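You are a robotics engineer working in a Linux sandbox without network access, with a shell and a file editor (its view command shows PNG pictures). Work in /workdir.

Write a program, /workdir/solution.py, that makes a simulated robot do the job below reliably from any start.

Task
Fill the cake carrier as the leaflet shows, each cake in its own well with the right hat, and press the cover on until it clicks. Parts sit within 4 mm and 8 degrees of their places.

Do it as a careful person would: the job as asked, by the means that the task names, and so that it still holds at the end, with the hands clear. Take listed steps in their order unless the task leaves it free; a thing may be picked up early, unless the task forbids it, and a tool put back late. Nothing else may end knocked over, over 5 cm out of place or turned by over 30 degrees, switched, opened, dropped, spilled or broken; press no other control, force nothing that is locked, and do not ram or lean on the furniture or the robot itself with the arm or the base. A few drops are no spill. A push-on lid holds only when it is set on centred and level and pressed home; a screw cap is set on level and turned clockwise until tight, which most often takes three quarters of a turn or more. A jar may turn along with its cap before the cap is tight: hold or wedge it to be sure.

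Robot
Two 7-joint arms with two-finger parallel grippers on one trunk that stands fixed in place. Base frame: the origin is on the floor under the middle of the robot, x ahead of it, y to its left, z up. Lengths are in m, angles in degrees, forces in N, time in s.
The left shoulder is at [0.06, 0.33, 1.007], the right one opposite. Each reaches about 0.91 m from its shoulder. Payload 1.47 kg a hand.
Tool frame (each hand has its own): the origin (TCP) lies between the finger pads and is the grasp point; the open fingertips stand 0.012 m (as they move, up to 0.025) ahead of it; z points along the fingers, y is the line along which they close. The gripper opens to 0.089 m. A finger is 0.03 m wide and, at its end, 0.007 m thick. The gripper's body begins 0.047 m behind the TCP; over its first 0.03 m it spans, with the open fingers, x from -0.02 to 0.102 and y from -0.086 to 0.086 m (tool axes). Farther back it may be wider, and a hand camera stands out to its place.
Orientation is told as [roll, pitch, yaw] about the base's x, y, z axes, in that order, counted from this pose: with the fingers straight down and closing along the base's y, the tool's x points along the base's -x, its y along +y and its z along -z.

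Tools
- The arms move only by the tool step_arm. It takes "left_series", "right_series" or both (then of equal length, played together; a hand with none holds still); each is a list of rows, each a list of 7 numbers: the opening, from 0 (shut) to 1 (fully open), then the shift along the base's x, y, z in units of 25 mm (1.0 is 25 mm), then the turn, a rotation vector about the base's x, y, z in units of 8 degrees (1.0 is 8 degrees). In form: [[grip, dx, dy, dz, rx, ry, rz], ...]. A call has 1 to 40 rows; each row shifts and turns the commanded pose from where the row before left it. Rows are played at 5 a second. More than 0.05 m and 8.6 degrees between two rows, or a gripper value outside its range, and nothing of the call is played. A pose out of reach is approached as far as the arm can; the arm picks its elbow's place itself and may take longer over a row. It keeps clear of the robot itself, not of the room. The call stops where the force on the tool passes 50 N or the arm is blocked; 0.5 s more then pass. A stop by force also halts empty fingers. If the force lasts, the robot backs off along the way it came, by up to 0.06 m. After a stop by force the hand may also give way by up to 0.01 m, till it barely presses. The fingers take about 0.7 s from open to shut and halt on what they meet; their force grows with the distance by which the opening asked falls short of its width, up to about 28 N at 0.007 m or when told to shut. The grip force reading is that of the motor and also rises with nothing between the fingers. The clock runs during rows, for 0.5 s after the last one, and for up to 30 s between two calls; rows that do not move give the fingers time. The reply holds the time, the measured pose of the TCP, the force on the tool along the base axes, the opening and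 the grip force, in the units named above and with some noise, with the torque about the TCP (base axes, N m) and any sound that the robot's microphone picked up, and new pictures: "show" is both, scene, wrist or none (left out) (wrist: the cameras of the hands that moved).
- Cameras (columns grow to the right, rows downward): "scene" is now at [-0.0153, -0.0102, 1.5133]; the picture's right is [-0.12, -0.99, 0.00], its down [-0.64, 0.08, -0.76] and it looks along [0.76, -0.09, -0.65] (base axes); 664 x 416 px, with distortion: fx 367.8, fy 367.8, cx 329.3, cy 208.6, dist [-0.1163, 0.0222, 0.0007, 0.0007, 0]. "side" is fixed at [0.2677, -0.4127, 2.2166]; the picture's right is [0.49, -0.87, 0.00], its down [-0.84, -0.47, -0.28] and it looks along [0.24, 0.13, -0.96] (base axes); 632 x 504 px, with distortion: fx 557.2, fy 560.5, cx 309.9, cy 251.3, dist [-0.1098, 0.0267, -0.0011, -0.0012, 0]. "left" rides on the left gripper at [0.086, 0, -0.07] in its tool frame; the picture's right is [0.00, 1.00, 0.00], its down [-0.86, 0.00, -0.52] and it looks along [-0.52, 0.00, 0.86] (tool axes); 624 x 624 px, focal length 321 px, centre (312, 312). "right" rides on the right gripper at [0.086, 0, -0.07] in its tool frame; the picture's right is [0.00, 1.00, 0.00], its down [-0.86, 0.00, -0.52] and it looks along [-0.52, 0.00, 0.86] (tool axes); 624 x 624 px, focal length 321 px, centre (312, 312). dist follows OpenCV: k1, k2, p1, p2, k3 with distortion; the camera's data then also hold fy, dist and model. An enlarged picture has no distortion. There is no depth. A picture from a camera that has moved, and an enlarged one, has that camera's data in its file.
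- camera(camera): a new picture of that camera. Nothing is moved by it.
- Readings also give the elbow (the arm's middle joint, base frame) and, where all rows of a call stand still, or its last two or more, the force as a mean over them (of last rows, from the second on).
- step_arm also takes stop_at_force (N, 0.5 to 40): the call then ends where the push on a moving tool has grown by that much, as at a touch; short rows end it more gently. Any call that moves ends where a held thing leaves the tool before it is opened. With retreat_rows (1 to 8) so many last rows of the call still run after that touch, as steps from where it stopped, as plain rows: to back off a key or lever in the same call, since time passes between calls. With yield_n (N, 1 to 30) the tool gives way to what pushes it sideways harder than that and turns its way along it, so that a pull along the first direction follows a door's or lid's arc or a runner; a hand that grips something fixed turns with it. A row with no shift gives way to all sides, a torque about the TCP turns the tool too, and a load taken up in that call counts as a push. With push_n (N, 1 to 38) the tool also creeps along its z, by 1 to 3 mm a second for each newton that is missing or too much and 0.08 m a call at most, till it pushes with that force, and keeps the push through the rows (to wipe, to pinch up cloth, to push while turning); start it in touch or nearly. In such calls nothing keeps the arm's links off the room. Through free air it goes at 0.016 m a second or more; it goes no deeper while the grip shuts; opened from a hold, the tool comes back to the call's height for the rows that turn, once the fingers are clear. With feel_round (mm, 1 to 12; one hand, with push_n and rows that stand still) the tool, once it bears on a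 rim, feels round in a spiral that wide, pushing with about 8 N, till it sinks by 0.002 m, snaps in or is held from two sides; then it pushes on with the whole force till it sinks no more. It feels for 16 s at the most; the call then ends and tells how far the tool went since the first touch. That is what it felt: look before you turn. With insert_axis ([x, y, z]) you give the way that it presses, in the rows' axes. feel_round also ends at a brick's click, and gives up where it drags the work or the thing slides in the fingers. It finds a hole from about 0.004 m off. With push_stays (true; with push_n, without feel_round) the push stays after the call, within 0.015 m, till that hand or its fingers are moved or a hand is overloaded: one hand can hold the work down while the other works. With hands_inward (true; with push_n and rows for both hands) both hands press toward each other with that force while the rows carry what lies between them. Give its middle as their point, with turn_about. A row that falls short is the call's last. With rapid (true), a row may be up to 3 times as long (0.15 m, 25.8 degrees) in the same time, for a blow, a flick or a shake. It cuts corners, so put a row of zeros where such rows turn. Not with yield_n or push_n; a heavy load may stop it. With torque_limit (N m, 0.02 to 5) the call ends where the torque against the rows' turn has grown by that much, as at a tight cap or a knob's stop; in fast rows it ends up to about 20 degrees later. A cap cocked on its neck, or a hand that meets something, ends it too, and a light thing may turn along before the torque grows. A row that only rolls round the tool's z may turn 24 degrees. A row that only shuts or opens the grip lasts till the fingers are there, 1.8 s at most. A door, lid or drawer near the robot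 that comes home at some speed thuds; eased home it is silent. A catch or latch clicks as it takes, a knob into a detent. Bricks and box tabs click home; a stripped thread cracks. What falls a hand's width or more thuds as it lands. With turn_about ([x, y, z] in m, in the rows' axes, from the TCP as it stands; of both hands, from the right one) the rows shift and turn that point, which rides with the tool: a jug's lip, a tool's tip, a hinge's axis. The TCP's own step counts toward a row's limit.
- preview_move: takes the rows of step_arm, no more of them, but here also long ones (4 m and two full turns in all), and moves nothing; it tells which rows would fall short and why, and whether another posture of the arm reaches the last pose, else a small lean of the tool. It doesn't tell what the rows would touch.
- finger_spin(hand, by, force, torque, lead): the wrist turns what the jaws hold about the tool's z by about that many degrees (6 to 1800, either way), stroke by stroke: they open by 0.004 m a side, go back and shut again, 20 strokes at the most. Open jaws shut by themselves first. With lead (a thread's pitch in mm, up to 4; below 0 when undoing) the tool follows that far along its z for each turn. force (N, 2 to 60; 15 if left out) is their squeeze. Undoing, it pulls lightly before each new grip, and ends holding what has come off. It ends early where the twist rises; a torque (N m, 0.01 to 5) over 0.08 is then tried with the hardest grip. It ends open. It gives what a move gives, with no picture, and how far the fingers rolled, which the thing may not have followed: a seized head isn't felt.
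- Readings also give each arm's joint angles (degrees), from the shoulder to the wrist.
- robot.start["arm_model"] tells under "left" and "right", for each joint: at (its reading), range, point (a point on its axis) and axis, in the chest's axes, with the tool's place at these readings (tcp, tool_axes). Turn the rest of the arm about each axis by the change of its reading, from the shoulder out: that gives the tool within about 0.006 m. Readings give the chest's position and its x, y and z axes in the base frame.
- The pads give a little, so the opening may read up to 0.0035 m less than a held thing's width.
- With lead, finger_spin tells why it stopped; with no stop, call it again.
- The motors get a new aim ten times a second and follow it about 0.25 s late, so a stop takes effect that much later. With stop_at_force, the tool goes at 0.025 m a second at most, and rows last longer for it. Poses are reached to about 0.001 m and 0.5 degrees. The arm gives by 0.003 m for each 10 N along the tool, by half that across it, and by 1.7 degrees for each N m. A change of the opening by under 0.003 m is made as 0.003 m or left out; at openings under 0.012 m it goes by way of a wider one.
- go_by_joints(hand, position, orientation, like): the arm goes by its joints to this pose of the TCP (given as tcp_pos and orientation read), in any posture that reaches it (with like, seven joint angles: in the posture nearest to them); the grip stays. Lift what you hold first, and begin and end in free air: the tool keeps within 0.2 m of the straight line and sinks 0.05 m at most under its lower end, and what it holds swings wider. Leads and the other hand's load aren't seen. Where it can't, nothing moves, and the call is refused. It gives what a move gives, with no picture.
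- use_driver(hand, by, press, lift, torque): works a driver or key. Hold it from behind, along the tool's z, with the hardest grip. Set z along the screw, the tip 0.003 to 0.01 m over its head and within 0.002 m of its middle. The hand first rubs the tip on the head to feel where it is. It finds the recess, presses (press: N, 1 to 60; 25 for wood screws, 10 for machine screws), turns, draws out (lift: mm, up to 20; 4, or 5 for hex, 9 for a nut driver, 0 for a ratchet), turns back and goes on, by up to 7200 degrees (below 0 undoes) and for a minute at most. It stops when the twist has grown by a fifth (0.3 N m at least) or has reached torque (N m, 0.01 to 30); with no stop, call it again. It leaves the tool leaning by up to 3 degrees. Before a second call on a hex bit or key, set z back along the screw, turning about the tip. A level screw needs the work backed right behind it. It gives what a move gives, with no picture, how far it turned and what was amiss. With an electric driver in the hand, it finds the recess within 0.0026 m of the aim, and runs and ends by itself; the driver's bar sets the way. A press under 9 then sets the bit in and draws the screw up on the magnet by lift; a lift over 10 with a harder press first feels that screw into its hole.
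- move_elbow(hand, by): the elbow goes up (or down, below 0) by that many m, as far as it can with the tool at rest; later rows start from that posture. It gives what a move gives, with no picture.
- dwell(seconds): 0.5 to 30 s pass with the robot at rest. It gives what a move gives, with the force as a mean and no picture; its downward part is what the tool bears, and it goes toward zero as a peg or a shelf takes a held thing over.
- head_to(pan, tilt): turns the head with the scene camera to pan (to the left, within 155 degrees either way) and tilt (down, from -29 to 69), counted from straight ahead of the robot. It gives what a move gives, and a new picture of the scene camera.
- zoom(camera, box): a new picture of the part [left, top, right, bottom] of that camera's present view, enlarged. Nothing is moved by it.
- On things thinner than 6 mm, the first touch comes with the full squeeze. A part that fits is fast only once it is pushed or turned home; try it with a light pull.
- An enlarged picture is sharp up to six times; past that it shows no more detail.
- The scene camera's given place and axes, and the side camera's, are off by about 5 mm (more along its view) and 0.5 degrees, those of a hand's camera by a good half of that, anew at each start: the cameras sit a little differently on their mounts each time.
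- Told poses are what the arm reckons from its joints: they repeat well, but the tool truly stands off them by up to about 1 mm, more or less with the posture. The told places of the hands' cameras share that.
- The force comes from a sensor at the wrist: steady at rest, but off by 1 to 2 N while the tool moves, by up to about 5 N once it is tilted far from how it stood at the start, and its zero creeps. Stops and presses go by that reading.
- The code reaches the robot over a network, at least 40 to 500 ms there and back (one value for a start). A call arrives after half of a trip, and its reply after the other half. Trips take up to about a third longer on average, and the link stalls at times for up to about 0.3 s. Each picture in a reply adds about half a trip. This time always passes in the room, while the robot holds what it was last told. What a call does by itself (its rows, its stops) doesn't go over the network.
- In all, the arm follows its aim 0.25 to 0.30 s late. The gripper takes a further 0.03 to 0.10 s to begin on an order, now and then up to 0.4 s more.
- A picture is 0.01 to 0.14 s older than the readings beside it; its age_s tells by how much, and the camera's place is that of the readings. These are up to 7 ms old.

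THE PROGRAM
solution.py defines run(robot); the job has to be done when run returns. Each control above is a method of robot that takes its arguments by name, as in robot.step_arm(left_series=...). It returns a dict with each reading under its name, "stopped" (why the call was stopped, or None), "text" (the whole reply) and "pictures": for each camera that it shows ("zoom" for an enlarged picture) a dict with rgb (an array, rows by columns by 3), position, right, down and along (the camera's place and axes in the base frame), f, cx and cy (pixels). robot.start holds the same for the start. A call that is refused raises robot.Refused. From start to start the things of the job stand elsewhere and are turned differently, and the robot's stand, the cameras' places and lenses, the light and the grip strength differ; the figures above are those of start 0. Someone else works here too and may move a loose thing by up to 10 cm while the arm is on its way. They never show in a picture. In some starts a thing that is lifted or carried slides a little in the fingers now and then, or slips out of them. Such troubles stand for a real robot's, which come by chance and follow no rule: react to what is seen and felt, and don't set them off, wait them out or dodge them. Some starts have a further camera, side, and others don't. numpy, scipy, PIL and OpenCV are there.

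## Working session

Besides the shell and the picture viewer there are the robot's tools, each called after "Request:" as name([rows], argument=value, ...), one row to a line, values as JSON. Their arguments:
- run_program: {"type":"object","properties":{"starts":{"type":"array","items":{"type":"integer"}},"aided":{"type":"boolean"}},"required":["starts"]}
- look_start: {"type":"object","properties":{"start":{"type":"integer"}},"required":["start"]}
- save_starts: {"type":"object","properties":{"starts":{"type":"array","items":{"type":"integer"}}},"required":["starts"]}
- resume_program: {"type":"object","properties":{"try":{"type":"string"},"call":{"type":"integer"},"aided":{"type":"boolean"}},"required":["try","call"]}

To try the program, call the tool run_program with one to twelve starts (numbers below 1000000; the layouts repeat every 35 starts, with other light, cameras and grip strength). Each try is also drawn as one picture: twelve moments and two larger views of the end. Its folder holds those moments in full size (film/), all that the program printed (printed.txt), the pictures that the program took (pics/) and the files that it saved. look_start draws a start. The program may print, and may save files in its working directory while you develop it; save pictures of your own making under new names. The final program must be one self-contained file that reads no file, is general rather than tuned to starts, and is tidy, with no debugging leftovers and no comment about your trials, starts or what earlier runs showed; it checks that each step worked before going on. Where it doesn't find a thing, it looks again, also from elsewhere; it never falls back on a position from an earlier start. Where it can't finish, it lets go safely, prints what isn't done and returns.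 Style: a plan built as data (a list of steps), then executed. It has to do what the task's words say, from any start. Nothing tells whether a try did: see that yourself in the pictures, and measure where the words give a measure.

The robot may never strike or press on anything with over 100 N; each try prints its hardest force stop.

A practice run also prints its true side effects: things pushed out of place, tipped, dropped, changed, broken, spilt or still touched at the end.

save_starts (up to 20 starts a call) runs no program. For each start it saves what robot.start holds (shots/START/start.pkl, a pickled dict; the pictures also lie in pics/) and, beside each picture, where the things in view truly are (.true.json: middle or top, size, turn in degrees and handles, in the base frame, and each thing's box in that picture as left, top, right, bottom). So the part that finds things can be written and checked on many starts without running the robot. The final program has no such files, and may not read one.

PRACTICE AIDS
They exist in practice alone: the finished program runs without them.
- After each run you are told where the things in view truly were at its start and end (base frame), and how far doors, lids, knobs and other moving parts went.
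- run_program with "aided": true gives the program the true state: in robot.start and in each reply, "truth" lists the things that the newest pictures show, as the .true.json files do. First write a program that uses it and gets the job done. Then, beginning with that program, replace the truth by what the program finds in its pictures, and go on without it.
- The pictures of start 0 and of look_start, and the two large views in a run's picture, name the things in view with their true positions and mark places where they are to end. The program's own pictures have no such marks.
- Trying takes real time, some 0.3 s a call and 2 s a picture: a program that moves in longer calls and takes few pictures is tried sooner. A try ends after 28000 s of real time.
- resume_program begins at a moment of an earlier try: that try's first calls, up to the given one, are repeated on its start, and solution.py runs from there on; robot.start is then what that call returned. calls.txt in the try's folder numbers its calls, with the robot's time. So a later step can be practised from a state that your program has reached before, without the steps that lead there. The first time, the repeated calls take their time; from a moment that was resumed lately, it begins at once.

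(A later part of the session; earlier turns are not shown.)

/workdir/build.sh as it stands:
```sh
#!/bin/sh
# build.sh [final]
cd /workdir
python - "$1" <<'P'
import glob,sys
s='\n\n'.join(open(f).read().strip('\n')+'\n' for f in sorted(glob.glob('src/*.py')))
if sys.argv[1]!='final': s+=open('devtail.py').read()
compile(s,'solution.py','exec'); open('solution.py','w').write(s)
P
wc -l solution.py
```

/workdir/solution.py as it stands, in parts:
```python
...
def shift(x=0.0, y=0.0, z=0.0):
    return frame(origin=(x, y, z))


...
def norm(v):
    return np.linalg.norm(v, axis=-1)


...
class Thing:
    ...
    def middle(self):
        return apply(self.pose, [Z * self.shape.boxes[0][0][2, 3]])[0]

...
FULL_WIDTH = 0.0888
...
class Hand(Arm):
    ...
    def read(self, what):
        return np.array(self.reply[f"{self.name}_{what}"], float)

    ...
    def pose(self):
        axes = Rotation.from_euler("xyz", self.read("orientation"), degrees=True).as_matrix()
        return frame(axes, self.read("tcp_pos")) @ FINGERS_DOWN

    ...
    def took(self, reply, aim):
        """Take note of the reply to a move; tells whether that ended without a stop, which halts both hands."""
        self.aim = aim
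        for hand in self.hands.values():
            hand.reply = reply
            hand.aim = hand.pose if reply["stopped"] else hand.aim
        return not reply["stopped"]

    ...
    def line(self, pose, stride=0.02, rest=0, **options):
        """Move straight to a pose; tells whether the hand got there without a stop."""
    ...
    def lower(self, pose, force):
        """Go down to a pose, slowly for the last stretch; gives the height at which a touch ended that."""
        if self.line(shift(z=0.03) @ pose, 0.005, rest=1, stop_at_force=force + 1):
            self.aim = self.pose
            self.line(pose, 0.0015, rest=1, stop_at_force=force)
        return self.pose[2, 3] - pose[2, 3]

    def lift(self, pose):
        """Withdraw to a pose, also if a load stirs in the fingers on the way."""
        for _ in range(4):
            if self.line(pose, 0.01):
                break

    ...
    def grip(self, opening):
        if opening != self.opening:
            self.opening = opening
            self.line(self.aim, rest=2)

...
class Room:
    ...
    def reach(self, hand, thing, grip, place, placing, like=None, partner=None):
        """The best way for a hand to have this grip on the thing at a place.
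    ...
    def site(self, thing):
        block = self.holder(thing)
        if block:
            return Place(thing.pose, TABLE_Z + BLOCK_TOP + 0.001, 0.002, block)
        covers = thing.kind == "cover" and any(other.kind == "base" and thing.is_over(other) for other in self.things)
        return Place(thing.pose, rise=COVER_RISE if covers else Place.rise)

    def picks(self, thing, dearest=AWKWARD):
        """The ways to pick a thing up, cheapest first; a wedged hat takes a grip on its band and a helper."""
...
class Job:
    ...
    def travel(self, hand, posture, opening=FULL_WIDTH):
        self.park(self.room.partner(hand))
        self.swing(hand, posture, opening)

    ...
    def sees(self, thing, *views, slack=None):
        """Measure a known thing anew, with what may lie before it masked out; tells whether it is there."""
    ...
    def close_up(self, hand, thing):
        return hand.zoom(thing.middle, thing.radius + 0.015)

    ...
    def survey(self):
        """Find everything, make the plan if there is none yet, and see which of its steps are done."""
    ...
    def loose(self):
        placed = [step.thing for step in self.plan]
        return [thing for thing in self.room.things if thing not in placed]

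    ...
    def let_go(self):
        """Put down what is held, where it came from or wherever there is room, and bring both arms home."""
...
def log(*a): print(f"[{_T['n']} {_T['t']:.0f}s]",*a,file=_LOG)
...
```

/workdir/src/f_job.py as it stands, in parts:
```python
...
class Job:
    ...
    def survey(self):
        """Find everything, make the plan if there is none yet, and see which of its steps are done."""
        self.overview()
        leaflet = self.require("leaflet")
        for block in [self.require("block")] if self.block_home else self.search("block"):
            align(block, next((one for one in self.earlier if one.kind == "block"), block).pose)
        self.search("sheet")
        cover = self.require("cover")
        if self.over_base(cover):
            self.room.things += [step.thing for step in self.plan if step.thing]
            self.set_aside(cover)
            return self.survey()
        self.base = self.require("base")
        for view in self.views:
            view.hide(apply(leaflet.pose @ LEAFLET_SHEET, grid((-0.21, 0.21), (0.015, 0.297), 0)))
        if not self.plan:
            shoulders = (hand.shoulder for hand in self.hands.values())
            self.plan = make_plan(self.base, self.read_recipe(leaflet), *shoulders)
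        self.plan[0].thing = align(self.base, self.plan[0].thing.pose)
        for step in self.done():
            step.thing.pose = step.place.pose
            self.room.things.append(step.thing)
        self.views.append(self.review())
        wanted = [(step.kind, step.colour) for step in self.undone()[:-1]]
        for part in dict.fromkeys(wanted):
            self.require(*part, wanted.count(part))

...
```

```bash
cd /workdir && grep -m1 -A22 "s\] .*stopped.*the held thing left the tool" runs/034_start6/log.txt | cut -c1-300 | head -8;  paste <(sed -n '/RESULT/,$p' runs/034_start6/log.txt | awk '{printf "%-66s\n",$0}') <(sed -n '/RESULT/,$p' runs/034_start7/log.txt)
```

```text
[38 70s]   ! step_arm stopped in row 4 (left hand): the held thing left the tool; the commanded pose is now the measured one [] [[0.0, 0.5, 1.0], [-0.4, -0.6, 0.8]]
[38 70s] time_s: 69.8
left_tcp_pos: [0.6027, 0.128, 0.795]
left_orientation: [-1.0, 9.1, 158.7]
left_contact_force: [0.0, 0.5, 1.0]
left_ft_torque: [-0.04, 0.03, -0.02]
left_width: 0.0472
left_finger_force: 2.9
[380 549s] RESULT                                                 	[371 648s] RESULT
A fast3                                                           	A fast3
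  0.0 5.2/4 5.2/5 5.2/5 5.2/4 z3                                  	  0.0 5.1/4 5.1/5 5.1/4 5.1/5 z3
  1.1 3.6/0 3.6/0 3.6/0 3.6/0 z0                                  	  1.1 4.4/4 4.4/5 4.4/5 4.4/4 z2
  2.2 3.9/3L3(2.0s) 3.9/3 3.9/2 3.9/2 z0                          	  2.2 4.4/3 4.4/3 4.0/2 4.0/3 z1
  3.3 4.6/2 4.6/3 4.6/3 4.6/3 z1                                  	  3.3 4.4/4 4.9/4 4.4/4 4.4/4 z2
  4.4 3.9/5L3(2.7s) 3.6/3 3.6/3 3.6/3 z-0                         	  4.4 4.4/3 4.4/3 4.4/4 4.4/3 z0
  5.5 4.6/5L3(1.9s) 3.9/3 3.9/3 3.9/3 z0                          	  5.5 4.4/4 4.9/4 4.9/4 4.9/4 z1
B fast1                                                           	B fast1
  0.3 3.9/3 4.6/3 4.6/3 4.6/3 z2                                  	  0.3 3.6/12 6.4/8L1(2.0s) 4.4/2 4.4/3 z1
  1.4 3.2/0 3.2/0 3.2/0 3.2/0 z0                                  	  1.4 3.6/10 3.1/11 4.0/4 3.6/3 z0
  2.5 3.9/2 3.9/2 3.9/3 3.9/3 z1                                  	  2.5 4.4/3 4.0/2 4.0/3 4.0/3 z-0
  3.6 4.6/3 4.6/4 4.6/4 4.6/3 z2                                  	  3.6 4.0/4 4.0/3 4.0/3 4.0/3 z2
  4.7 3.6/3 3.6/3 3.6/3 3.6/3 z0                                  	  4.7 4.4/4 4.4/3 4.4/3 4.4/4 z2
  5.0 4.6/4 4.9/4 4.9/4 4.9/4 z2                                  	  5.0 4.9/4 4.9/4 4.9/4 4.9/5 z3
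C fast10                                                          	C fast10
  0.6 5.2/7L6(2.0s) 4.6/4 4.6/4 4.6/3 z1                          	  0.6 4.0/3 4.0/3 4.0/3 4.0/3 z2
  1.7 2.9/0 2.9/0 2.9/0 2.9/0 z0                                  	  1.7 4.0/3 4.0/3 4.0/3 4.0/3 z1
  2.0 3.9/5 3.9/6 3.9/6 3.9/5 z3                                  	  2.0 4.9/6 4.9/5 4.9/5 4.9/5 z2
  3.1 5.9/1L6(2.1s) 5.2/4L1(1.2s) 4.6/2 4.6/3 z0                  	  3.1 4.4/4 4.4/4 4.4/4 4.4/4 z2
  4.2 3.9/4 3.9/4 3.9/5 3.9/4 z2                                  	  4.2 4.0/4 4.0/4 4.0/4 4.0/5 z2
  5.3 4.6/3 4.6/3 4.6/2 4.6/3 z2                                  	  5.3 4.4/4 4.4/4 4.4/4 4.4/4 z2
D slow3                                                           	D slow3
  0.1 3.2/16 5.2/4 5.2/4 5.2/4 5.2/4 z0                           	  0.1 7.5/3L3(2.5s) 6.4/7L3(2.5s) 6.0/7L1(1.2s) 4.9/4 4.9/3 z1
  1.2 6.5/0 3.2/0 3.2/0 3.2/0 3.2/0 z0                            	  1.2 6.9/3 6.0/6L3(2.2s) 4.0/4 4.0/4 4.0/4 z1
  2.3 7.2/1 4.6/5L3(1.7s) 3.6/3 3.6/3 3.6/2 z1                    	  2.3 6.0/2 3.1/4 3.1/4 3.1/4 3.1/4 z2
  3.4 6.5/3 3.9/3 3.9/3 3.9/4 3.9/4 z0                            	  3.4 6.4/2 4.9/8L3(2.1s) 3.6/4 3.6/4 3.6/4 z1
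  4.5 6.9/1 5.2/6L3(1.6s) 3.9/3 3.9/2 3.9/3 z-0                   	  4.5 7.3/1L3(2.4s) 4.4/7L3(2.2s) 4.4/3 4.4/4 4.4/3 z1
  5.6 5.9/2 3.6/4 3.6/3 3.6/4 3.6/4 z1                            	  5.6 7.3/2 4.4/3L3(1.9s) 4.0/2 4.0/2 4.0/2 z-0
E slow1                                                           	E slow1
  0.4 6.5/3 4.9/5L1(1.9s) 3.9/4 3.9/3 3.9/3 z0                    	  0.4 7.3/3L3(2.8s) 3.1/11 4.4/3 4.4/3 4.4/3 z0
  1.5 5.9/0 3.2/0 3.2/0 3.2/0 3.2/0 z0                            	  1.5 7.3/1 4.4/4L1(2.2s) 4.0/3 4.0/3 4.0/3 z1
  2.6 7.2/1 3.9/4L1(1.7s) 3.6/2 3.6/3 3.6/3 z1                    	  2.6 6.0/2 3.1/4 3.1/4 3.1/4 3.1/3 z1
  3.7 5.9/1 5.2/6L1(1.7s) 4.6/3 4.6/3 4.6/3 z0                    	  3.7 2.5/14 3.1/4 3.1/4 3.1/4 3.1/4 z0
  4.0 2.9/16 3.6/8 4.9/8L1(1.1s) 4.9/6L1(1.2s) 3.9/4 z0           	  4.0 7.5/2L3(2.4s) 4.9/6L1(2.4s) 4.9/3 4.9/4 4.9/3 z1
  5.1 7.2/2 5.5/2L1(1.9s) 3.6/4 3.6/3 3.6/4 z0                    	  5.1 7.5/5L3(2.5s) 4.9/4 4.9/3 4.9/4 4.9/4 z0
F slow10                                                          	F slow10
  0.7 6.5/3 5.2/6L7(2.0s) 3.9/3 3.9/3 3.9/4 z1                    	  0.7 7.3/1 4.9/4L6(2.1s) 4.4/2 4.4/3 4.4/3 z0
  1.0 6.5/0 3.6/0 3.6/0 3.6/0 3.6/0 z0                            	  1.0 6.4/8 4.9/4 4.9/4 4.9/5 4.9/4 z1
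  2.1 5.5/4 3.9/9L7(2.0s) 4.9/10L1(1.1s) 4.9/9L1(1.7s) 4.6/8L1(1.5s) z0	  2.1 9.9/0L3(2.4s) 4.0/7L5(1.8s) 3.1/4 3.1/3 3.1/4 z1
  3.2 6.5/3 4.9/4L6(1.9s) 4.6/2 4.6/3 4.6/2 z-0                   	  3.2 7.5/1L3(2.5s) 5.5/7L6(2.1s) 4.0/4 4.0/4 4.0/4 z1
  4.3 6.9/3 6.5/2L7(2.0s) 3.9/5 3.6/4 3.9/4 z1                    	  4.3 7.5/3L3(2.4s) 4.0/4 4.0/4 4.0/4 4.0/4 z1
  5.4 6.5/2 3.6/4 3.6/4 3.6/4 3.6/4 z3                            	  5.4 5.5/3 4.4/4 4.4/4 4.4/4 4.4/4 z2
G air3                                                            	G air3
  0.2 7.2/3L4(2.3s) 3.9/5L3(2.1s) 3.6/3 3.6/3 3.6/3 z0            	  0.2 6.4/2 4.0/4 4.0/4 4.0/4 4.0/4 z-1
  1.3 6.5/0 3.2/0 3.2/0 3.2/0 3.2/0 z0                            	  1.3 7.3/2 11.3/2L3(2.2s) 4.0/3 4.0/3 4.0/3 z1
  2.4 6.9/1 3.2/4 3.2/3 3.2/4 3.2/3 z-0                           	  2.4 6.0/2 3.1/4 3.1/4 3.1/4 3.1/4 z-1
  3.5 6.9/1 3.6/4 3.6/3 3.6/4 3.6/3 z-0                           	  3.5 6.9/1 4.9/6L3(2.3s) 3.6/3 3.6/4 3.6/4 z1
  4.6 5.9/2 6.5/2L3(2.0s) 5.2/6L1(1.3s) 4.6/3 4.6/3 z0            	  4.6 6.9/2 4.9/4L3(2.1s) 4.4/4L1(1.1s) 3.6/3 3.6/3 z0
  5.7 6.9/1 3.2/4 3.2/4 3.2/4 3.2/4 z-0                           	  5.7 6.9/0L4(2.5s) 4.4/4L3(2.0s) 4.0/3 4.0/3 4.0/3 z-0
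H ramp                                                            	H ramp
  0.5 5.9/1L6(2.3s) 5.9/8L1(1.1s) 3.6/4 3.6/4 z2                  	  0.5 5.1/6L6(2.6s) 4.0/2 4.0/3 4.0/2 z0
  1.6 2.9/0 2.9/0 2.9/0 2.9/0 z0                                  	  1.6 4.9/4L6(2.8s) 4.0/2 4.0/3 4.0/3 z-0
  2.7 1.9/4 2.2/5 2.2/4 2.2/5 z3                                  	  2.7 2.5/5 2.5/5 2.5/5 2.5/5 z2
  3.0 4.9/6L6(2.6s) 4.6/4 4.6/4 4.6/3 z-0                         	  3.0 4.0/5 4.0/5 4.0/5 4.0/5 z2
  4.1 2.2/6 2.2/6 2.2/6 2.2/6 z2                                  	  4.1 6.9/9L6(2.9s) 6.0/7L1(1.4s) 4.9/3 4.9/3 z0
  5.2 4.6/4L6(2.5s) 3.9/3 3.9/3 3.9/3 z1                          	  5.2 4.4/5 4.0/5 4.0/4 4.0/4 z2
[380 549s] LET GO                                                 	[371 648s] LET GO
```

```bash
cd /workdir && cat > exp3.py <<'E'

def _exp(robot):
    job=Job(robot); job.survey()
    cakes=[t for t in job.loose() if t.kind=='cake']
    R=lambda w,dz=0:[w/1000/FULL_WIDTH,0,0,dz/25,0,0,0]
    P=[(66,43),(66,42),(66,41.5),(66,41),(66,40.3),(66,39.5)]; s=int(robot.start['left_tcp_pos'][0]*1e4)
    out={}
    for i,th in enumerate(cakes):
        o,w=P[(i+s)%6]
        r=job.room.picks(th)[0]; h=r.hand; job.travel(h,r.posture,r.grip.approach)
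        if not job.sees(th,job.close_up(h,th)): continue
        f=job.room.reach(h,th,r.grip,job.room.site(th),False,r.pose); ev=f'{th} {th.middle[:2].round(2)} q{th.share:.2f}'
        h.line(shift(z=.08)@f.pose); h.lower(f.pose,3)
        for k in range(14):
            L=''
            for rows in ([R(w)]*3,[R(w)]*3):
                h.took(robot.step_arm(**{h.name+'_series':rows}),h.aim); L+='L'*bool(h.reply['stopped'])
            ev+=f" {h.read('width')*1000-w:.1f}/{h.read('finger_force'):.0f}{L}"
            h.opening=w/1000; h.grip(o/1000)
        h.lift(shift(z=.08)@f.pose); job.sees(th,job.close_up(h,th)); out[w]=ev+f' q{th.share:.2f}'
    log('RESULT\n'+'\n'.join(f'{k} {v}' for k,v in sorted(out.items())))
    job.let_go()
_run=_exp
E
./build.sh; cat exp3.py >> solution.py; sed -i 's/        wanted = \[(step.kind, step.colour) for step in self.undone()\[:-1\]\]/        wanted = [(step.kind, step.colour) for step in self.undone()[:7]]/' solution.py
```

```text
2018 solution.py
```

Request:
run_program(starts=[7,6,3,2], aided=true)

```text
start 7: the program ran to its end; ended at 658 s after 325 calls; force stops 0; side effects: pc cake1 broken; picture: runs/035_start7/film.png
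truly, at the start (base frame, m): teal carrier base middle [0.673, 0.038, 0.751], turned 25.0 degrees; white six well insert middle [0.744, 0.359, 0.761], turned -87.0 degrees; lemon bite cake middle [0.585, 0.352, 0.767], turned -78.0 degrees; blue hat pick middle [0.693, -0.17, 0.75], turned -174.0 degrees; red velvet bite cake middle [0.486, 0.421, 0.767], turned -78.0 degrees; green hat pick middle [0.661, -0.371, 0.75], turned 147.0 degrees; chocolate bite cake middle [0.599, 0.524, 0.763], turned 141.0 degrees; pink hat pick middle [0.53, -0.369, 0.751], turned 162.0 degrees; chocolate bite cake middle [0.577, 0.275, 0.767], turned -157.0 degrees; pink hat pick middle [0.591, -0.457, 0.75], turned 61.0 degrees; red velvet bite cake middle [0.507, 0.228, 0.767], turned 30.0 degrees; green hat pick middle [0.537, -0.153, 0.751], turned -22.0 degrees; lemon bite cake middle [0.505, 0.335, 0.767], turned -78.0 degrees; blue hat pick middle [0.676, -0.3, 0.751], turned -153.0 degrees; clear carrier cover middle [0.854, -0.273, 0.811], turned -8.0 degrees; pick block middle [0.604, -0.273, 0.752], turned -84.0 degrees
truly, at the end (base frame, m): teal carrier base middle [0.673, 0.038, 0.751], turned 25.0 degrees; white six well insert middle [0.744, 0.359, 0.761], turned -87.0 degrees; lemon bite cake middle [0.59, 0.354, 0.767], turned -76.0 degrees; blue hat pick middle [0.693, -0.17, 0.75], turned -174.0 degrees; red velvet bite cake middle [0.488, 0.421, 0.767], turned -82.0 degrees; green hat pick middle [0.661, -0.371, 0.75], turned 147.0 degrees; chocolate bite cake middle [0.601, 0.524, 0.763], turned 140.0 degrees; pink hat pick middle [0.53, -0.369, 0.751], turned 162.0 degrees; chocolate bite cake middle [0.582, 0.275, 0.767], turned -157.0 degrees;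 pink hat pick middle [0.591, -0.457, 0.75], turned 61.0 degrees; red velvet bite cake middle [0.512, 0.226, 0.767], turned 22.0 degrees; green hat pick middle [0.537, -0.153, 0.751], turned -22.0 degrees; lemon bite cake middle [0.509, 0.334, 0.767], turned -80.0 degrees; blue hat pick middle [0.676, -0.3, 0.751], turned -153.0 degrees; clear carrier cover middle [0.854, -0.273, 0.811], turned -8.0 degrees; pick block middle [0.604, -0.273, 0.752], turned -84.0 degrees
calls 325 sim 658s real 701s cpu 11s mem 276

start 6: the program ran to its end; ended at 592 s after 339 calls; force stops 0; side effects: pc cake0 broken; pc cake5 broken; picture: runs/035_start6/film.png
truly, at the start (base frame, m): teal carrier base middle [0.625, -0.177, 0.751], turned -95.0 degrees; white six well insert middle [0.737, 0.141, 0.761], turned -93.0 degrees; lemon bite cake middle [0.604, 0.128, 0.767], turned -95.0 degrees; blue hat pick middle [0.509, -0.379, 0.78], turned -171.0 degrees; red velvet bite cake middle [0.504, 0.212, 0.767], turned -120.0 degrees; green hat pick middle [0.445, -0.615, 0.757], turned 158.0 degrees; chocolate bite cake middle [0.611, 0.215, 0.767], turned -95.0 degrees; pink hat pick middle [0.639, -0.701, 0.75], turned 155.0 degrees; chocolate bite cake middle [0.596, 0.04, 0.767], turned -95.0 degrees; pink hat pick middle [0.717, -0.277, 0.758], turned 107.0 degrees; red velvet bite cake middle [0.487, -0.035, 0.763], turned 102.0 degrees; green hat pick middle [0.418, -0.421, 0.751], turned -44.0 degrees; lemon bite cake middle [0.522, 0.135, 0.767], turned -95.0 degrees; blue hat pick middle [0.786, -0.38, 0.751], turned 60.0 degrees; clear carrier cover middle [0.647, -0.471, 0.811], turned -97.0 degrees; pick block middle [0.491, -0.451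, 0.752], turned -101.0 degrees
truly, at the end (base frame, m): teal carrier base middle [0.625, -0.177, 0.751], turned -95.0 degrees; white six well insert middle [0.737, 0.141, 0.761], turned -93.0 degrees; lemon bite cake middle [0.608, 0.126, 0.767], turned -95.0 degrees; blue hat pick middle [0.509, -0.379, 0.78], turned -171.0 degrees; red velvet bite cake middle [0.507, 0.211, 0.767], turned -111.0 degrees; green hat pick middle [0.445, -0.615, 0.757], turned 158.0 degrees; chocolate bite cake middle [0.581, 0.217, 0.767], turned -96.0 degrees; pink hat pick middle [0.639, -0.701, 0.75], turned 155.0 degrees; chocolate bite cake middle [0.6, 0.043, 0.767], turned -88.0 degrees; pink hat pick middle [0.717, -0.277, 0.758], turned 107.0 degrees; red velvet bite cake middle [0.489, -0.032, 0.763], turned 103.0 degrees; green hat pick middle [0.418, -0.421, 0.751], turned -44.0 degrees; lemon bite cake middle [0.531, 0.132, 0.767], turned -99.0 degrees; blue hat pick middle [0.786, -0.38, 0.751], turned 60.0 degrees; clear carrier cover middle [0.647, -0.471, 0.811], turned -97.0 degrees; pick block middle [0.491, -0.451, 0.752], turned -101.0 degrees
calls 339 sim 592s real 640s cpu 12s mem 274

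start 3: the program ran to its end; ended at 535 s after 330 calls; force stops 0; side effects: none; picture: runs/035_start3/film.png
truly, at the start (base frame, m): teal carrier base middle [0.698, -0.08, 0.751], turned 71.0 degrees; white six well insert middle [0.732, 0.239, 0.761], turned -99.0 degrees; lemon bite cake middle [0.572, 0.227, 0.767], turned -91.0 degrees; blue hat pick middle [0.599, -0.582, 0.75], turned -108.0 degrees; red velvet bite cake middle [0.463, 0.372, 0.766], turned -134.0 degrees; green hat pick middle [0.458, -0.435, 0.751], turned -6.0 degrees; chocolate bite cake middle [0.59, 0.437, 0.763], turned 161.0 degrees; pink hat pick middle [0.462, -0.566, 0.75], turned 41.0 degrees; chocolate bite cake middle [0.57, 0.139, 0.767], turned -91.0 degrees; pink hat pick middle [0.419, -0.393, 0.75], turned 80.0 degrees; red velvet bite cake middle [0.462, 0.158, 0.767], turned -174.0 degrees; green hat pick middle [0.498, -0.209, 0.759], turned -179.0 degrees; lemon bite cake middle [0.442, 0.231, 0.765], turned 166.0 degrees; blue hat pick middle [0.745, -0.545, 0.75], turned -81.0 degrees; clear carrier cover middle [0.732, -0.384, 0.811], turned -178.0 degrees; pick block middle [0.507, -0.367, 0.752], turned -91.0 degrees
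truly, at the end (base frame, m): teal carrier base middle [0.698, -0.08, 0.751], turned 71.0 degrees; white six well insert middle [0.732, 0.239, 0.761], turned -99.0 degrees; lemon bite cake middle [0.574, 0.226, 0.767], turned -91.0 degrees; blue hat pick middle [0.599, -0.582, 0.75], turned -108.0 degrees; red velvet bite cake middle [0.465, 0.373, 0.766], turned -134.0 degrees; green hat pick middle [0.458, -0.435, 0.751], turned -6.0 degrees; chocolate bite cake middle [0.596, 0.438, 0.763], turned 158.0 degrees; pink hat pick middle [0.462, -0.566, 0.75], turned 41.0 degrees; chocolate bite cake middle [0.574, 0.137, 0.767], turned -94.0 degrees; pink hat pick middle [0.419, -0.393, 0.75], turned 80.0 degrees; red velvet bite cake middle [0.464, 0.155, 0.767], turned -177.0 degrees; green hat pick middle [0.498, -0.209, 0.759], turned -179.0 degrees; lemon bite cake middle [0.447, 0.225, 0.766], turned 168.0 degrees; blue hat pick middle [0.745, -0.545, 0.75], turned -81.0 degrees; clear carrier cover middle [0.732, -0.384, 0.811], turned -178.0 degrees; pick block middle [0.507, -0.367, 0.752], turned -91.0 degrees
calls 330 sim 534s real 640s cpu 12s mem 276

start 2: the program ran to its end; ended at 633 s after 345 calls; force stops 3, the hardest at 50 N; side effects: none; picture: runs/035_start2/film.png
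truly, at the start (base frame, m): teal carrier base middle [0.582, -0.187, 0.751], turned -9.0 degrees; white six well insert middle [0.69, 0.099, 0.761], turned -93.0 degrees; lemon bite cake middle [0.537, 0.111, 0.767], turned -95.0 degrees; blue hat pick middle [0.455, -0.67, 0.75], turned 116.0 degrees; red velvet bite cake middle [0.524, 0.329, 0.763], turned -114.0 degrees; green hat pick middle [0.387, -0.433, 0.751], turned 108.0 degrees; chocolate bite cake middle [0.74, 0.267, 0.763], turned -161.0 degrees; pink hat pick middle [0.41, -0.331, 0.751], turned -171.0 degrees; chocolate bite cake middle [0.546, -0.013, 0.767], turned 3.0 degrees; pink hat pick middle [0.497, -0.357, 0.751], turned 175.0 degrees; red velvet bite cake middle [0.421, 0.045, 0.767], turned 15.0 degrees; green hat pick middle [0.77, -0.351, 0.75], turned -128.0 degrees; lemon bite cake middle [0.455, 0.117, 0.767], turned -95.0 degrees; blue hat pick middle [0.501, -0.562, 0.75], turned 81.0 degrees; clear carrier cover middle [0.675, -0.528, 0.811], turned -42.0 degrees; pick block middle [0.439, -0.464, 0.752], turned -95.0 degrees
truly, at the end (base frame, m): teal carrier base middle [0.582, -0.187, 0.751], turned -9.0 degrees; white six well insert middle [0.69, 0.099, 0.761], turned -93.0 degrees; lemon bite cake middle [0.54, 0.11, 0.767], turned -98.0 degrees; blue hat pick middle [0.455, -0.67, 0.75], turned 116.0 degrees; red velvet bite cake middle [0.533, 0.331, 0.763], turned -114.0 degrees; green hat pick middle [0.387, -0.433, 0.751], turned 108.0 degrees; chocolate bite cake middle [0.745, 0.267, 0.763], turned -159.0 degrees; pink hat pick middle [0.41, -0.331, 0.751], turned -171.0 degrees; chocolate bite cake middle [0.55, -0.01, 0.767], turned 2.0 degrees; pink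 hat pick middle [0.497, -0.357, 0.751], turned 175.0 degrees; red velvet bite cake middle [0.423, 0.048, 0.767], turned 21.0 degrees; green hat pick middle [0.77, -0.351, 0.75], turned -128.0 degrees; lemon bite cake middle [0.458, 0.114, 0.767], turned -94.0 degrees; blue hat pick middle [0.501, -0.562, 0.75], turned 81.0 degrees; clear carrier cover middle [0.675, -0.528, 0.811], turned -42.0 degrees; pick block middle [0.439, -0.464, 0.752], turned -95.0 degrees
calls 345 sim 633s real 713s cpu 13s mem 274
```

```bash
cd /workdir && for s in 7 6 3 2; do echo start $s; sed -n '/RESULT/,$p' runs/035_start$s/log.txt | grep -v "RESULT\|LET GO"; done
```

```text
start 7
39.5 lemon cake [0.58 0.35] q0.93 3.4/7 3.0/9 3.0/7 2.5/8 2.5/8 2.5/8 2.5/8 3.0/8 3.0/8 2.5/9 3.0/8 2.5/9 3.0/8 3.0/9 q0.95
40.3 red velvet cake [0.51 0.23] q0.95 2.2/8 2.6/7 2.2/8 2.2/8 2.2/8 2.2/7 1.7/8 2.6/7 2.2/8 1.7/8 1.7/8 1.7/8 1.7/7 1.7/7 q0.94
41 red velvet cake [0.49 0.42] q0.94 1.9/6 0.6/3L 1.0/3 1.0/3 1.0/3 1.0/3 1.0/3 1.0/3 1.0/3 1.0/3 1.0/3 1.0/2 1.0/3 1.0/3 q0.72
41.5 chocolate cake [0.6  0.52] q0.92 2.5/6 2.1/6 2.1/5 2.1/7 2.1/7 2.1/6 2.1/6 2.5/6 2.1/6 2.1/7 2.1/6 2.5/6 2.5/6 2.1/6 q0.90
42 chocolate cake [0.58 0.28] q0.91 2.0/5 2.0/5 2.0/5 1.6/5 2.0/6 2.0/5 2.0/6 2.0/6 2.0/6 2.0/5 1.6/6 2.0/6 2.0/5 2.0/5 q0.94
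43 lemon cake [0.51 0.33] q0.92 1.0/2L 0.6/3 1.4/2 1.0/2 1.0/2 1.0/3 1.4/2L 1.0/3 1.0/3 1.0/3 0.1/3 1.0/2 1.0/3 1.0/2 q0.86
start 6
39.5 red velvet cake [ 0.49 -0.03] q0.82 2.1/9 2.4/9 2.4/8 2.4/8 2.1/9 2.4/8 2.4/8 2.1/9 2.4/9 2.1/9 2.4/8 2.4/8 2.4/8 2.4/8 q0.81
40.3 red velvet cake [0.5  0.21] q0.94 1.9/8 1.9/8 1.9/9 1.9/9 1.9/9 1.9/9 1.9/9 1.9/9 1.9/9 1.9/9 1.9/9 2.6/7 1.9/9 1.6/8 q0.95
41 lemon cake [0.52 0.13] q0.98 2.2/7 2.2/5 2.2/5L 1.9/3 2.2/8LL 0.9/4L 1.2/3L 1.2/4 1.2/3 0.9/4 2.6/6LL 1.2/3L 1.2/4 1.2/3 q0.72
41.5 lemon cake [0.6  0.13] q0.91 1.4/4 1.7/4 2.1/4 0.7/4 3.4/8LL 3.1/7L 1.4/4 1.7/4 1.7/3 1.4/4 1.4/4 1.7/3 0.7/4 5.0/7LL q0.80
42 chocolate cake [0.6  0.04] q0.84 1.6/6 1.6/7 1.6/7 1.6/7 1.2/6 1.6/7 1.9/5 1.6/6 1.9/5 1.6/6 1.6/5L 1.6/4L 0.9/5 0.9/5 q0.79
43 chocolate cake [0.61 0.21] q0.87 -0.1/0 -0.1/0 -0.1/0 -0.1/0 -0.1/0 -0.1/0 -0.1/0 -0.1/0 -0.1/0 -0.1/0 -0.1/0 -0.1/0 -0.1/0 -0.1/0 q0.06
start 3
39.5 lemon cake [0.57 0.23] q0.93 2.5/7 2.8/7 2.5/6 2.5/7 2.5/7 2.5/7 2.5/7 2.5/7 2.5/6 2.5/7 2.5/7 2.5/7 2.5/7 2.5/6 q0.91
40.3 lemon cake [0.44 0.23] q0.99 2.6/6 2.6/6 2.6/6 2.6/6 2.6/6 2.6/6 2.6/6 2.6/5 2.0/6 2.0/6 2.0/6 2.6/6 2.0/6 2.0/6 q0.98
41 chocolate cake [0.57 0.14] q0.89 2.5/5 2.2/5 2.2/5 2.2/5 2.2/6 2.2/5 1.9/6 1.9/6 1.9/6 2.2/4 2.2/5 1.9/6 1.9/6 1.9/5 q0.89
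41.5 chocolate cake [0.59 0.44] q0.89 2.0/5 2.0/5 2.0/5 2.0/6 2.0/5 2.0/6 2.0/5 1.7/5 1.7/5 1.7/5 1.7/6 1.7/4 1.7/5 1.7/5 q0.92
42 red velvet cake [0.46 0.37] q0.92 2.1/4 1.5/4 2.1/4 1.5/5 2.1/4 1.5/4 2.1/4 1.5/4 2.1/4 1.5/4 2.1/4 1.5/4 2.1/4 1.5/5 q0.92
43 red velvet cake [0.46 0.16] q0.92 1.4/4 1.7/3 1.7/3 1.4/4 1.7/4 1.7/4 1.4/4 1.4/3 1.7/4 1.1/4 1.4/3 1.7/3 1.1/4 1.4/3 q0.97
start 2
39.5 lemon cake [0.54 0.11] q0.91 3.0/9 3.0/9 3.0/9 3.3/9 3.0/8 3.0/8 3.0/9 2.6/9 2.3/8 2.3/8 2.6/7 2.3/8 2.3/7 2.6/7 q0.93
40.3 lemon cake [0.45 0.12] q0.94 2.5/7 2.9/7 2.5/8 2.9/7 2.5/8 2.9/8 2.5/8 2.5/8 2.5/7 2.5/8 2.5/8 2.9/8 2.2/6L 2.2/6 q0.93
41 chocolate cake [0.74 0.27] q0.91 2.6/7 2.2/8 2.6/6 2.2/6 1.8/5LL 2.2/6 1.5/3 1.5/3 1.5/3L 1.5/4 1.1/4 1.5/4 1.5/3 0.8/4 q0.91
41.5 chocolate cake [ 0.55 -0.01] q0.91 1.7/5 1.7/5 1.7/5 1.7/5 1.3/5 1.3/5 1.7/5 1.7/6 1.7/5 1.7/5 1.7/4 1.3/5 1.3/6 1.3/5 q0.91
42 red velvet cake [0.52 0.33] q0.86 1.2/5 1.2/5 1.6/5 1.6/5 1.6/5 1.6/5 1.6/5 1.2/5 1.6/5 1.6/5 1.6/5 1.6/5 1.6/5 1.6/5 q0.85
43 red velvet cake [0.42 0.04] q0.83 1.6/4 1.3/5 1.6/5 0.9/3 0.9/3 0.9/3 1.3/3 1.3/2 1.3/3 1.3/3 1.3/2 1.3/3 1.3/3 0.9/2 q0.81
```

```bash
cd /workdir; grep "  ! " runs/035_start2/log.txt | cut -c1-220; cat > exp3.py <<'E'

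def _exp(robot):
    job=Job(robot); job.survey()
    cakes=[t for t in job.loose() if t.kind=='cake']
    R=lambda w,d=(0,0,0):[w/1000/FULL_WIDTH,*(np.array(d)/25).tolist(),0,0,0]
    out={}; tally={}
    for i,th in enumerate(cakes):
        r=job.room.picks(th)[0]; h=r.hand; job.travel(h,r.posture,r.grip.approach)
        if not job.sees(th,job.close_up(h,th)): continue
        f=job.room.reach(h,th,r.grip,job.room.site(th),False,r.pose); ev=f'{th} {th.middle[:2].round(2)} q{th.share:.2f}'
        h.line(shift(z=.08)@f.pose); h.lower(f.pose,3); y=f.pose[:3,1]
        w=[39,43.5,38,43.5,37,43.5][i]
        for k in range(10 if w<40 else 30):
            L=''; n='66' if w<40 else ['53','57','66','76','off','move'][(k*5+i+k//6)%6]
            h.opening=0; h.grip((int(n) if n.isdigit() else 66)/1000)
            if n=='off': h.line(shift(*y*.003*(1 if norm(h.aim[:3,3]-f.pose[:3,3]-y*.0015)>norm(h.aim[:3,3]-f.pose[:3,3]) else -1))@h.aim,rest=1)
            first=[R(w,(0,0,.5)),R(w,(0,0,.5)),R(w,(0,0,.5))] if n=='move' else [R(w)]*3
            W=[]; z=h.aim
            for rows in (first,[R(w)]*3):
                h.took(robot.step_arm(**{h.name+'_series':rows}),shift(z=sum(x[3] for x in rows)*.025)@h.aim); L+='L'*bool(h.reply['stopped']); W.append(h.read('finger_force'))
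            ev+=f" {h.read('finger_force'):.0f}{L}"
            if w>40 and W[1]>.8: tally[n]=tally.get(n,'')+('L' if L else 'x' if abs(W[0]-W[1])>2 else '.')
            h.opening=w/1000; h.line(shift(z=f.pose[2,3]-h.aim[2,3])@h.aim)
        h.grip(.066); h.lift(shift(z=.08)@f.pose); job.sees(th,job.close_up(h,th)); out[w,i]=ev+f' q{th.share:.2f}'
    log('RESULT\n'+'\n'.join(f'{k} {v}' for k,v in sorted(out.items())+sorted(tally.items())))
    job.let_go()
_run=_exp
E
./build.sh; cat exp3.py >> solution.py; sed -i 's/        wanted = \[(step.kind, step.colour) for step in self.undone()\[:-1\]\]/        wanted = [(step.kind, step.colour) for step in self.undone()[:7]]/' solution.py
```

```text
[97 188s]   ! step_arm stopped in row 1 (left hand): the force on the tool passed its limit at 50 N (the readings are from after the  [] [[-0.2, -0.7, 2.7], [0.4, -0.9, -0.2]]
[98 189s]   ! step_arm stopped in row 2 (left hand): the force on the tool passed its limit at 50 N (the readings are from after the  [] [[0.8, -0.3, 0.1], [0.2, -0.7, -0.2]]
[109 211s]   ! step_arm stopped in row 3 (left hand): the held thing left the tool; the commanded pose is now the measured one [] [[0.5, -0.2, 0.1], [0.3, -0.8, -0.3]]
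[173 326s]   ! step_arm stopped in row 3 (left hand): the force on the tool passed its limit at 50 N (the readings are from after the  [] [[0.6, -0.1, 0.2], [0.9, -0.4, -0.1]]
2018 solution.py
```

Request:
run_program(starts=[7,6,12,0], aided=true)

```text
start 7: the program ran to its end; ended at 1043 s after 574 calls; force stops 0; side effects: none; picture: runs/036_start7/film.png
truly, at the start (base frame, m): teal carrier base middle [0.673, 0.038, 0.751], turned 25.0 degrees; white six well insert middle [0.744, 0.359, 0.761], turned -87.0 degrees; lemon bite cake middle [0.585, 0.352, 0.767], turned -78.0 degrees; blue hat pick middle [0.693, -0.17, 0.75], turned -174.0 degrees; red velvet bite cake middle [0.486, 0.421, 0.767], turned -78.0 degrees; green hat pick middle [0.661, -0.371, 0.75], turned 147.0 degrees; chocolate bite cake middle [0.599, 0.524, 0.763], turned 141.0 degrees; pink hat pick middle [0.53, -0.369, 0.751], turned 162.0 degrees; chocolate bite cake middle [0.577, 0.275, 0.767], turned -157.0 degrees; pink hat pick middle [0.591, -0.457, 0.75], turned 61.0 degrees; red velvet bite cake middle [0.507, 0.228, 0.767], turned 30.0 degrees; green hat pick middle [0.537, -0.153, 0.751], turned -22.0 degrees; lemon bite cake middle [0.505, 0.335, 0.767], turned -78.0 degrees; blue hat pick middle [0.676, -0.3, 0.751], turned -153.0 degrees; clear carrier cover middle [0.854, -0.273, 0.811], turned -8.0 degrees; pick block middle [0.604, -0.273, 0.752], turned -84.0 degrees
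truly, at the end (base frame, m): teal carrier base middle [0.673, 0.038, 0.751], turned 25.0 degrees; white six well insert middle [0.744, 0.359, 0.761], turned -87.0 degrees; lemon bite cake middle [0.589, 0.351, 0.767], turned -81.0 degrees; blue hat pick middle [0.693, -0.17, 0.75], turned -174.0 degrees; red velvet bite cake middle [0.49, 0.421, 0.767], turned -86.0 degrees; green hat pick middle [0.661, -0.371, 0.75], turned 147.0 degrees; chocolate bite cake middle [0.608, 0.525, 0.763], turned 144.0 degrees; pink hat pick middle [0.53, -0.369, 0.751], turned 162.0 degrees; chocolate bite cake middle [0.581, 0.274, 0.767], turned -156.0 degrees; pink hat pick middle [0.591, -0.457, 0.75], turned 61.0 degrees; red velvet bite cake middle [0.514, 0.224, 0.767], turned 23.0 degrees; green hat pick middle [0.537, -0.153, 0.751], turned -22.0 degrees; lemon bite cake middle [0.516, 0.331, 0.767], turned -81.0 degrees; blue hat pick middle [0.676, -0.3, 0.751], turned -153.0 degrees; clear carrier cover middle [0.854, -0.273, 0.811], turned -8.0 degrees; pick block middle [0.604, -0.273, 0.752], turned -84.0 degrees
calls 574 sim 1043s real 1183s cpu 12s mem 276

start 6: the program ran to its end; ended at 891 s after 588 calls; force stops 0; side effects: none; picture: runs/036_start6/film.png
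truly, at the start (base frame, m): teal carrier base middle [0.625, -0.177, 0.751], turned -95.0 degrees; white six well insert middle [0.737, 0.141, 0.761], turned -93.0 degrees; lemon bite cake middle [0.604, 0.128, 0.767], turned -95.0 degrees; blue hat pick middle [0.509, -0.379, 0.78], turned -171.0 degrees; red velvet bite cake middle [0.504, 0.212, 0.767], turned -120.0 degrees; green hat pick middle [0.445, -0.615, 0.757], turned 158.0 degrees; chocolate bite cake middle [0.611, 0.215, 0.767], turned -95.0 degrees; pink hat pick middle [0.639, -0.701, 0.75], turned 155.0 degrees; chocolate bite cake middle [0.596, 0.04, 0.767], turned -95.0 degrees; pink hat pick middle [0.717, -0.277, 0.758], turned 107.0 degrees; red velvet bite cake middle [0.487, -0.035, 0.763], turned 102.0 degrees; green hat pick middle [0.418, -0.421, 0.751], turned -44.0 degrees; lemon bite cake middle [0.522, 0.135, 0.767], turned -95.0 degrees; blue hat pick middle [0.786, -0.38, 0.751], turned 60.0 degrees; clear carrier cover middle [0.647, -0.471, 0.811], turned -97.0 degrees; pick block middle [0.491, -0.451, 0.752], turned -101.0 degrees
truly, at the end (base frame, m): teal carrier base middle [0.625, -0.177, 0.751], turned -95.0 degrees; white six well insert middle [0.737, 0.141, 0.761], turned -93.0 degrees; lemon bite cake middle [0.607, 0.126, 0.767], turned -96.0 degrees; blue hat pick middle [0.509, -0.379, 0.78], turned -171.0 degrees; red velvet bite cake middle [0.507, 0.21, 0.767], turned -126.0 degrees; green hat pick middle [0.445, -0.615, 0.757], turned 158.0 degrees; chocolate bite cake middle [0.616, 0.214, 0.767], turned -92.0 degrees; pink hat pick middle [0.639, -0.701, 0.75], turned 155.0 degrees; chocolate bite cake middle [0.6, 0.041, 0.767], turned -101.0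 degrees; pink hat pick middle [0.717, -0.277, 0.758], turned 107.0 degrees; red velvet bite cake middle [0.496, -0.03, 0.763], turned 98.0 degrees; green hat pick middle [0.418, -0.421, 0.751], turned -44.0 degrees; lemon bite cake middle [0.524, 0.13, 0.767], turned -91.0 degrees; blue hat pick middle [0.786, -0.38, 0.751], turned 60.0 degrees; clear carrier cover middle [0.647, -0.471, 0.811], turned -97.0 degrees; pick block middle [0.491, -0.451, 0.752], turned -101.0 degrees
calls 588 sim 891s real 1004s cpu 13s mem 273

start 12: the program ran to its end; ended at 792 s after 576 calls; force stops 0; side effects: none; picture: runs/036_start12/film.png
truly, at the start (base frame, m): teal carrier base middle [0.689, 0.001, 0.751], turned -83.0 degrees; white six well insert middle [0.762, 0.345, 0.761], turned -91.0 degrees; lemon bite cake middle [0.6, 0.287, 0.767], turned -83.0 degrees; blue hat pick middle [0.524, 0.085, 0.751], turned -2.0 degrees; red velvet bite cake middle [0.484, 0.355, 0.767], turned -11.0 degrees; green hat pick middle [0.519, -0.173, 0.75], turned -169.0 degrees; chocolate bite cake middle [0.601, 0.418, 0.767], turned 16.0 degrees; pink hat pick middle [0.571, -0.129, 0.751], turned -101.0 degrees; chocolate bite cake middle [0.631, 0.183, 0.767], turned -107.0 degrees; pink hat pick middle [0.496, -0.008, 0.75], turned 63.0 degrees; red velvet bite cake middle [0.508, 0.181, 0.767], turned -15.0 degrees; green hat pick middle [0.885, 0.083, 0.75], turned -69.0 degrees; lemon bite cake middle [0.475, 0.261, 0.765], turned -5.0 degrees; blue hat pick middle [0.829, -0.128, 0.75], turned 119.0 degrees; clear carrier cover middle [0.822, -0.358, 0.811], turned 116.0 degrees; small baking sheet middle [0.559, 0.282, 0.742], turned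 -83.0 degrees
truly, at the end (base frame, m): teal carrier base middle [0.689, 0.001, 0.751], turned -83.0 degrees; white six well insert middle [0.762, 0.345, 0.761], turned -91.0 degrees; lemon bite cake middle [0.606, 0.282, 0.767], turned -87.0 degrees; blue hat pick middle [0.524, 0.085, 0.751], turned -2.0 degrees; red velvet bite cake middle [0.485, 0.354, 0.767], turned -16.0 degrees; green hat pick middle [0.519, -0.173, 0.75], turned -169.0 degrees; chocolate bite cake middle [0.606, 0.416, 0.767], turned 5.0 degrees; pink hat pick middle [0.571, -0.129, 0.751], turned -101.0 degrees; chocolate bite cake middle [0.631, 0.182, 0.767], turned -104.0 degrees; pink hat pick middle [0.496, -0.008, 0.75], turned 63.0 degrees; red velvet bite cake middle [0.516, 0.175, 0.767], turned -8.0 degrees; green hat pick middle [0.885, 0.083, 0.75], turned -69.0 degrees; lemon bite cake middle [0.478, 0.259, 0.766], turned -9.0 degrees; blue hat pick middle [0.829, -0.128, 0.75], turned 119.0 degrees; clear carrier cover middle [0.822, -0.358, 0.811], turned 116.0 degrees; pick block middle [0.616, -0.31, 0.752], turned -83.0 degrees
calls 576 sim 792s real 975s cpu 12s mem 274

start 0: the program ran to its end; ended at 934 s after 583 calls; force stops 0; side effects: none; picture: runs/036_start0/film.png
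truly, at the start (base frame, m): teal carrier base middle [0.674, -0.088, 0.751], turned 93.0 degrees; white six well insert middle [0.775, 0.228, 0.761], turned -89.0 degrees; lemon bite cake middle [0.628, 0.232, 0.767], turned -88.0 degrees; blue hat pick middle [0.724, -0.506, 0.75], turned -86.0 degrees; red velvet bite cake middle [0.511, 0.326, 0.767], turned 150.0 degrees; green hat pick middle [0.701, -0.44, 0.75], turned -139.0 degrees; chocolate bite cake middle [0.609, 0.321, 0.767], turned 6.0 degrees; pink hat pick middle [0.544, -0.156, 0.75], turned 0.0 degrees; chocolate bite cake middle [0.611, 0.139, 0.767], turned -40.0 degrees; pink hat pick middle [0.543, -0.594, 0.751], turned 126.0 degrees; red velvet bite cake middle [0.502, 0.13, 0.765], turned -94.0 degrees; green hat pick middle [0.804, -0.297, 0.751], turned -169.0 degrees; lemon bite cake middle [0.531, 0.241, 0.767], turned 4.0 degrees; blue hat pick middle [0.694, -0.239, 0.751], turned -4.0 degrees; clear carrier cover middle [0.86, -0.425, 0.811], turned -162.0 degrees; pick block middle [0.596, -0.377, 0.752], turned -87.0 degrees
truly, at the end (base frame, m): teal carrier base middle [0.674, -0.088, 0.751], turned 93.0 degrees; white six well insert middle [0.775, 0.228, 0.761], turned -89.0 degrees; lemon bite cake middle [0.633, 0.227, 0.767], turned -88.0 degrees; blue hat pick middle [0.724, -0.506, 0.75], turned -86.0 degrees; red velvet bite cake middle [0.518, 0.324, 0.767], turned 147.0 degrees; green hat pick middle [0.701, -0.44, 0.75], turned -139.0 degrees; chocolate bite cake middle [0.616, 0.323, 0.767], turned 12.0 degrees; pink hat pick middle [0.544, -0.156, 0.75], turned 0.0 degrees; chocolate bite cake middle [0.564, 0.161, 0.767], turned -40.0 degrees; pink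 hat pick middle [0.543, -0.594, 0.751], turned 126.0 degrees; red velvet bite cake middle [0.509, 0.135, 0.766], turned -97.0 degrees; green hat pick middle [0.804, -0.297, 0.751], turned -169.0 degrees; lemon bite cake middle [0.532, 0.24, 0.767], turned 8.0 degrees; blue hat pick middle [0.694, -0.239, 0.751], turned -4.0 degrees; clear carrier cover middle [0.86, -0.425, 0.811], turned -162.0 degrees; pick block middle [0.596, -0.377, 0.752], turned -87.0 degrees
calls 583 sim 934s real 1126s cpu 12s mem 276
```

```bash
cd /workdir && for s in 7 6 12 0; do echo start $s; sed -n '/RESULT/,$p' runs/036_start$s/log.txt | grep -v "RESULT\|LET GO"; done
```

```text
start 7
(37, 4) lemon cake [0.58 0.35] q0.96 11 12 11 11 9 10 10 10 10 10 q0.89
(38, 2) red velvet cake [0.49 0.42] q0.89 10 10 10 9 10 8 9 8 9 9 q0.94
(39, 0) chocolate cake [0.58 0.28] q0.93 9 9 9 9 8 8 8 8 9 9 q0.93
(43.5, 1) chocolate cake [0.6  0.52] q0.93 4 4 4 3 4 4 4 4 4 3 3L 3 3 3 3 7LL 3 3 4 6LL 3L 3 3 2 3 2L 3 3L 3 3L q0.87
(43.5, 3) red velvet cake [0.51 0.23] q0.91 4 4 4L 5 4 4 4 4 3 4 4 4L 4 3 3 3 4 3 4 3 6 3 4L 3 3 3 3 6LL 7LL 3 q0.91
(43.5, 5) lemon cake [0.5  0.33] q0.94 4 3 4 4 4 4 4 3 4 3 4 4 3 4 4 4 4 4 4 4 4 3 4 4L 4 3L 3 3L 3 3L q0.91
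53 ..L.L.........L
57 .....L.........
66 ...LL...L.....L
76 ...L...x.L...L.
move .x....L........
off .L..L....L....L
start 6
(37, 4) chocolate cake [0.61 0.22] q0.93 12 11 11 11 12 11 12 12 11 11 q0.85
(38, 2) red velvet cake [0.5  0.21] q0.92 11 10 10 10 9 9 10 9 10 9 q0.93
(39, 0) lemon cake [0.6  0.13] q0.91 10 10 10 10 10 10 10 8 9 10 q0.96
(43.5, 1) lemon cake [0.52 0.13] q0.92 2L 3 2 3 3 3 3 3 2 7L 3 3 3 3 3 3 3 3 3 3 3 3 2L 2 3 3 3 2 3 2 q0.89
(43.5, 3) red velvet cake [ 0.49 -0.04] q0.89 7LL 3 4 3 4L 3L 3 3 3 3 3L 3 3 3 2 3 2 3 3 3 3 3 2 3 3 8L 3 3 3 3L q0.80
(43.5, 5) chocolate cake [0.6  0.04] q0.86 4L 4L 3 4 7LL 3 3 3 2 3 2 3 2 3L 3 3 3 3 3 2 2 2 2 2 3 2 3 7LL 3 3 q0.78
53 ...L..L..L..L.L
57 L.........L....
66 .........L.....
76 .....L.........
move .L...L....L....
off .....L....L....
start 12
(37, 4) chocolate cake [0.63 0.18] q0.92 10 9 8 10 8 10 10 9 9 9 q0.89
(38, 2) red velvet cake [0.48 0.35] q0.90 8 8 8 8 8 7 8 7 8 7 q0.90
(39, 0) lemon cake [0.48 0.26] q0.92 7 8 8 7 8 7 8 7 8 9 q0.90
(43.5, 1) lemon cake [0.6  0.29] q0.87 3L 3 3 4 3 4L 3 3 2 3L 3 3 3 2L 3 3 3L 3 3 3 3L 3 3 3 3 3 3 7LL 3 3 q0.91
(43.5, 3) red velvet cake [0.51 0.18] q0.91 4 4 2L 3 2 2 2 2 2 3 3 2 3 2 2 2 2L 2 3 2 2 2 2 2 2 2 2 2L 2 2 q0.76
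(43.5, 5) chocolate cake [0.6  0.42] q0.82 4 4L 3 4 4 4 2L 2 3 3 4 3 3 3 2 3 3 2 2 2 3 2 3 3 3 3 2 2 2 3 q0.76
53 ...........L...
57 L....L.L.......
66 L.LLL..........
76 ...............
move .LL............
off .........LL....
start 0
(37, 4) chocolate cake [0.61 0.14] q0.91 0 0 0 0 0 0 0 0 0 0 q0.01
(38, 2) red velvet cake [0.51 0.33] q0.91 10 11 11 10 12 10 8 7 8 7 q0.95
(39, 0) lemon cake [0.53 0.24] q0.94 10 10 9 10 9 9 10 9 10 9 q0.95
(43.5, 1) lemon cake [0.63 0.23] q0.94 4 3L 3 3 3 4 4 3 4 4L 4 3 4 4 3 4 4 3 4 9LL 4 3 4 3 3 5 4 4 4 4 q0.94
(43.5, 3) red velvet cake [0.5  0.13] q0.88 5 4 4L 4 4 4 4 4 4 4 4 3 4 4 3 4 4 5 4 8L 4 4 3 5 4 4L 4 5 4 4 q0.90
(43.5, 5) chocolate cake [0.61 0.32] q0.94 5 4 4L 4 4 4 4 3 4 3 3 3 3 3 3L 3 3 6LL 4 4 3 6LL 3 4 3 4L 3 3 3 3L q0.97
53 L........L.....
57 .....L.........
66 ............L.L
76 ...L...x..L....
move .L......L..xLL.
off ....x.........L
```

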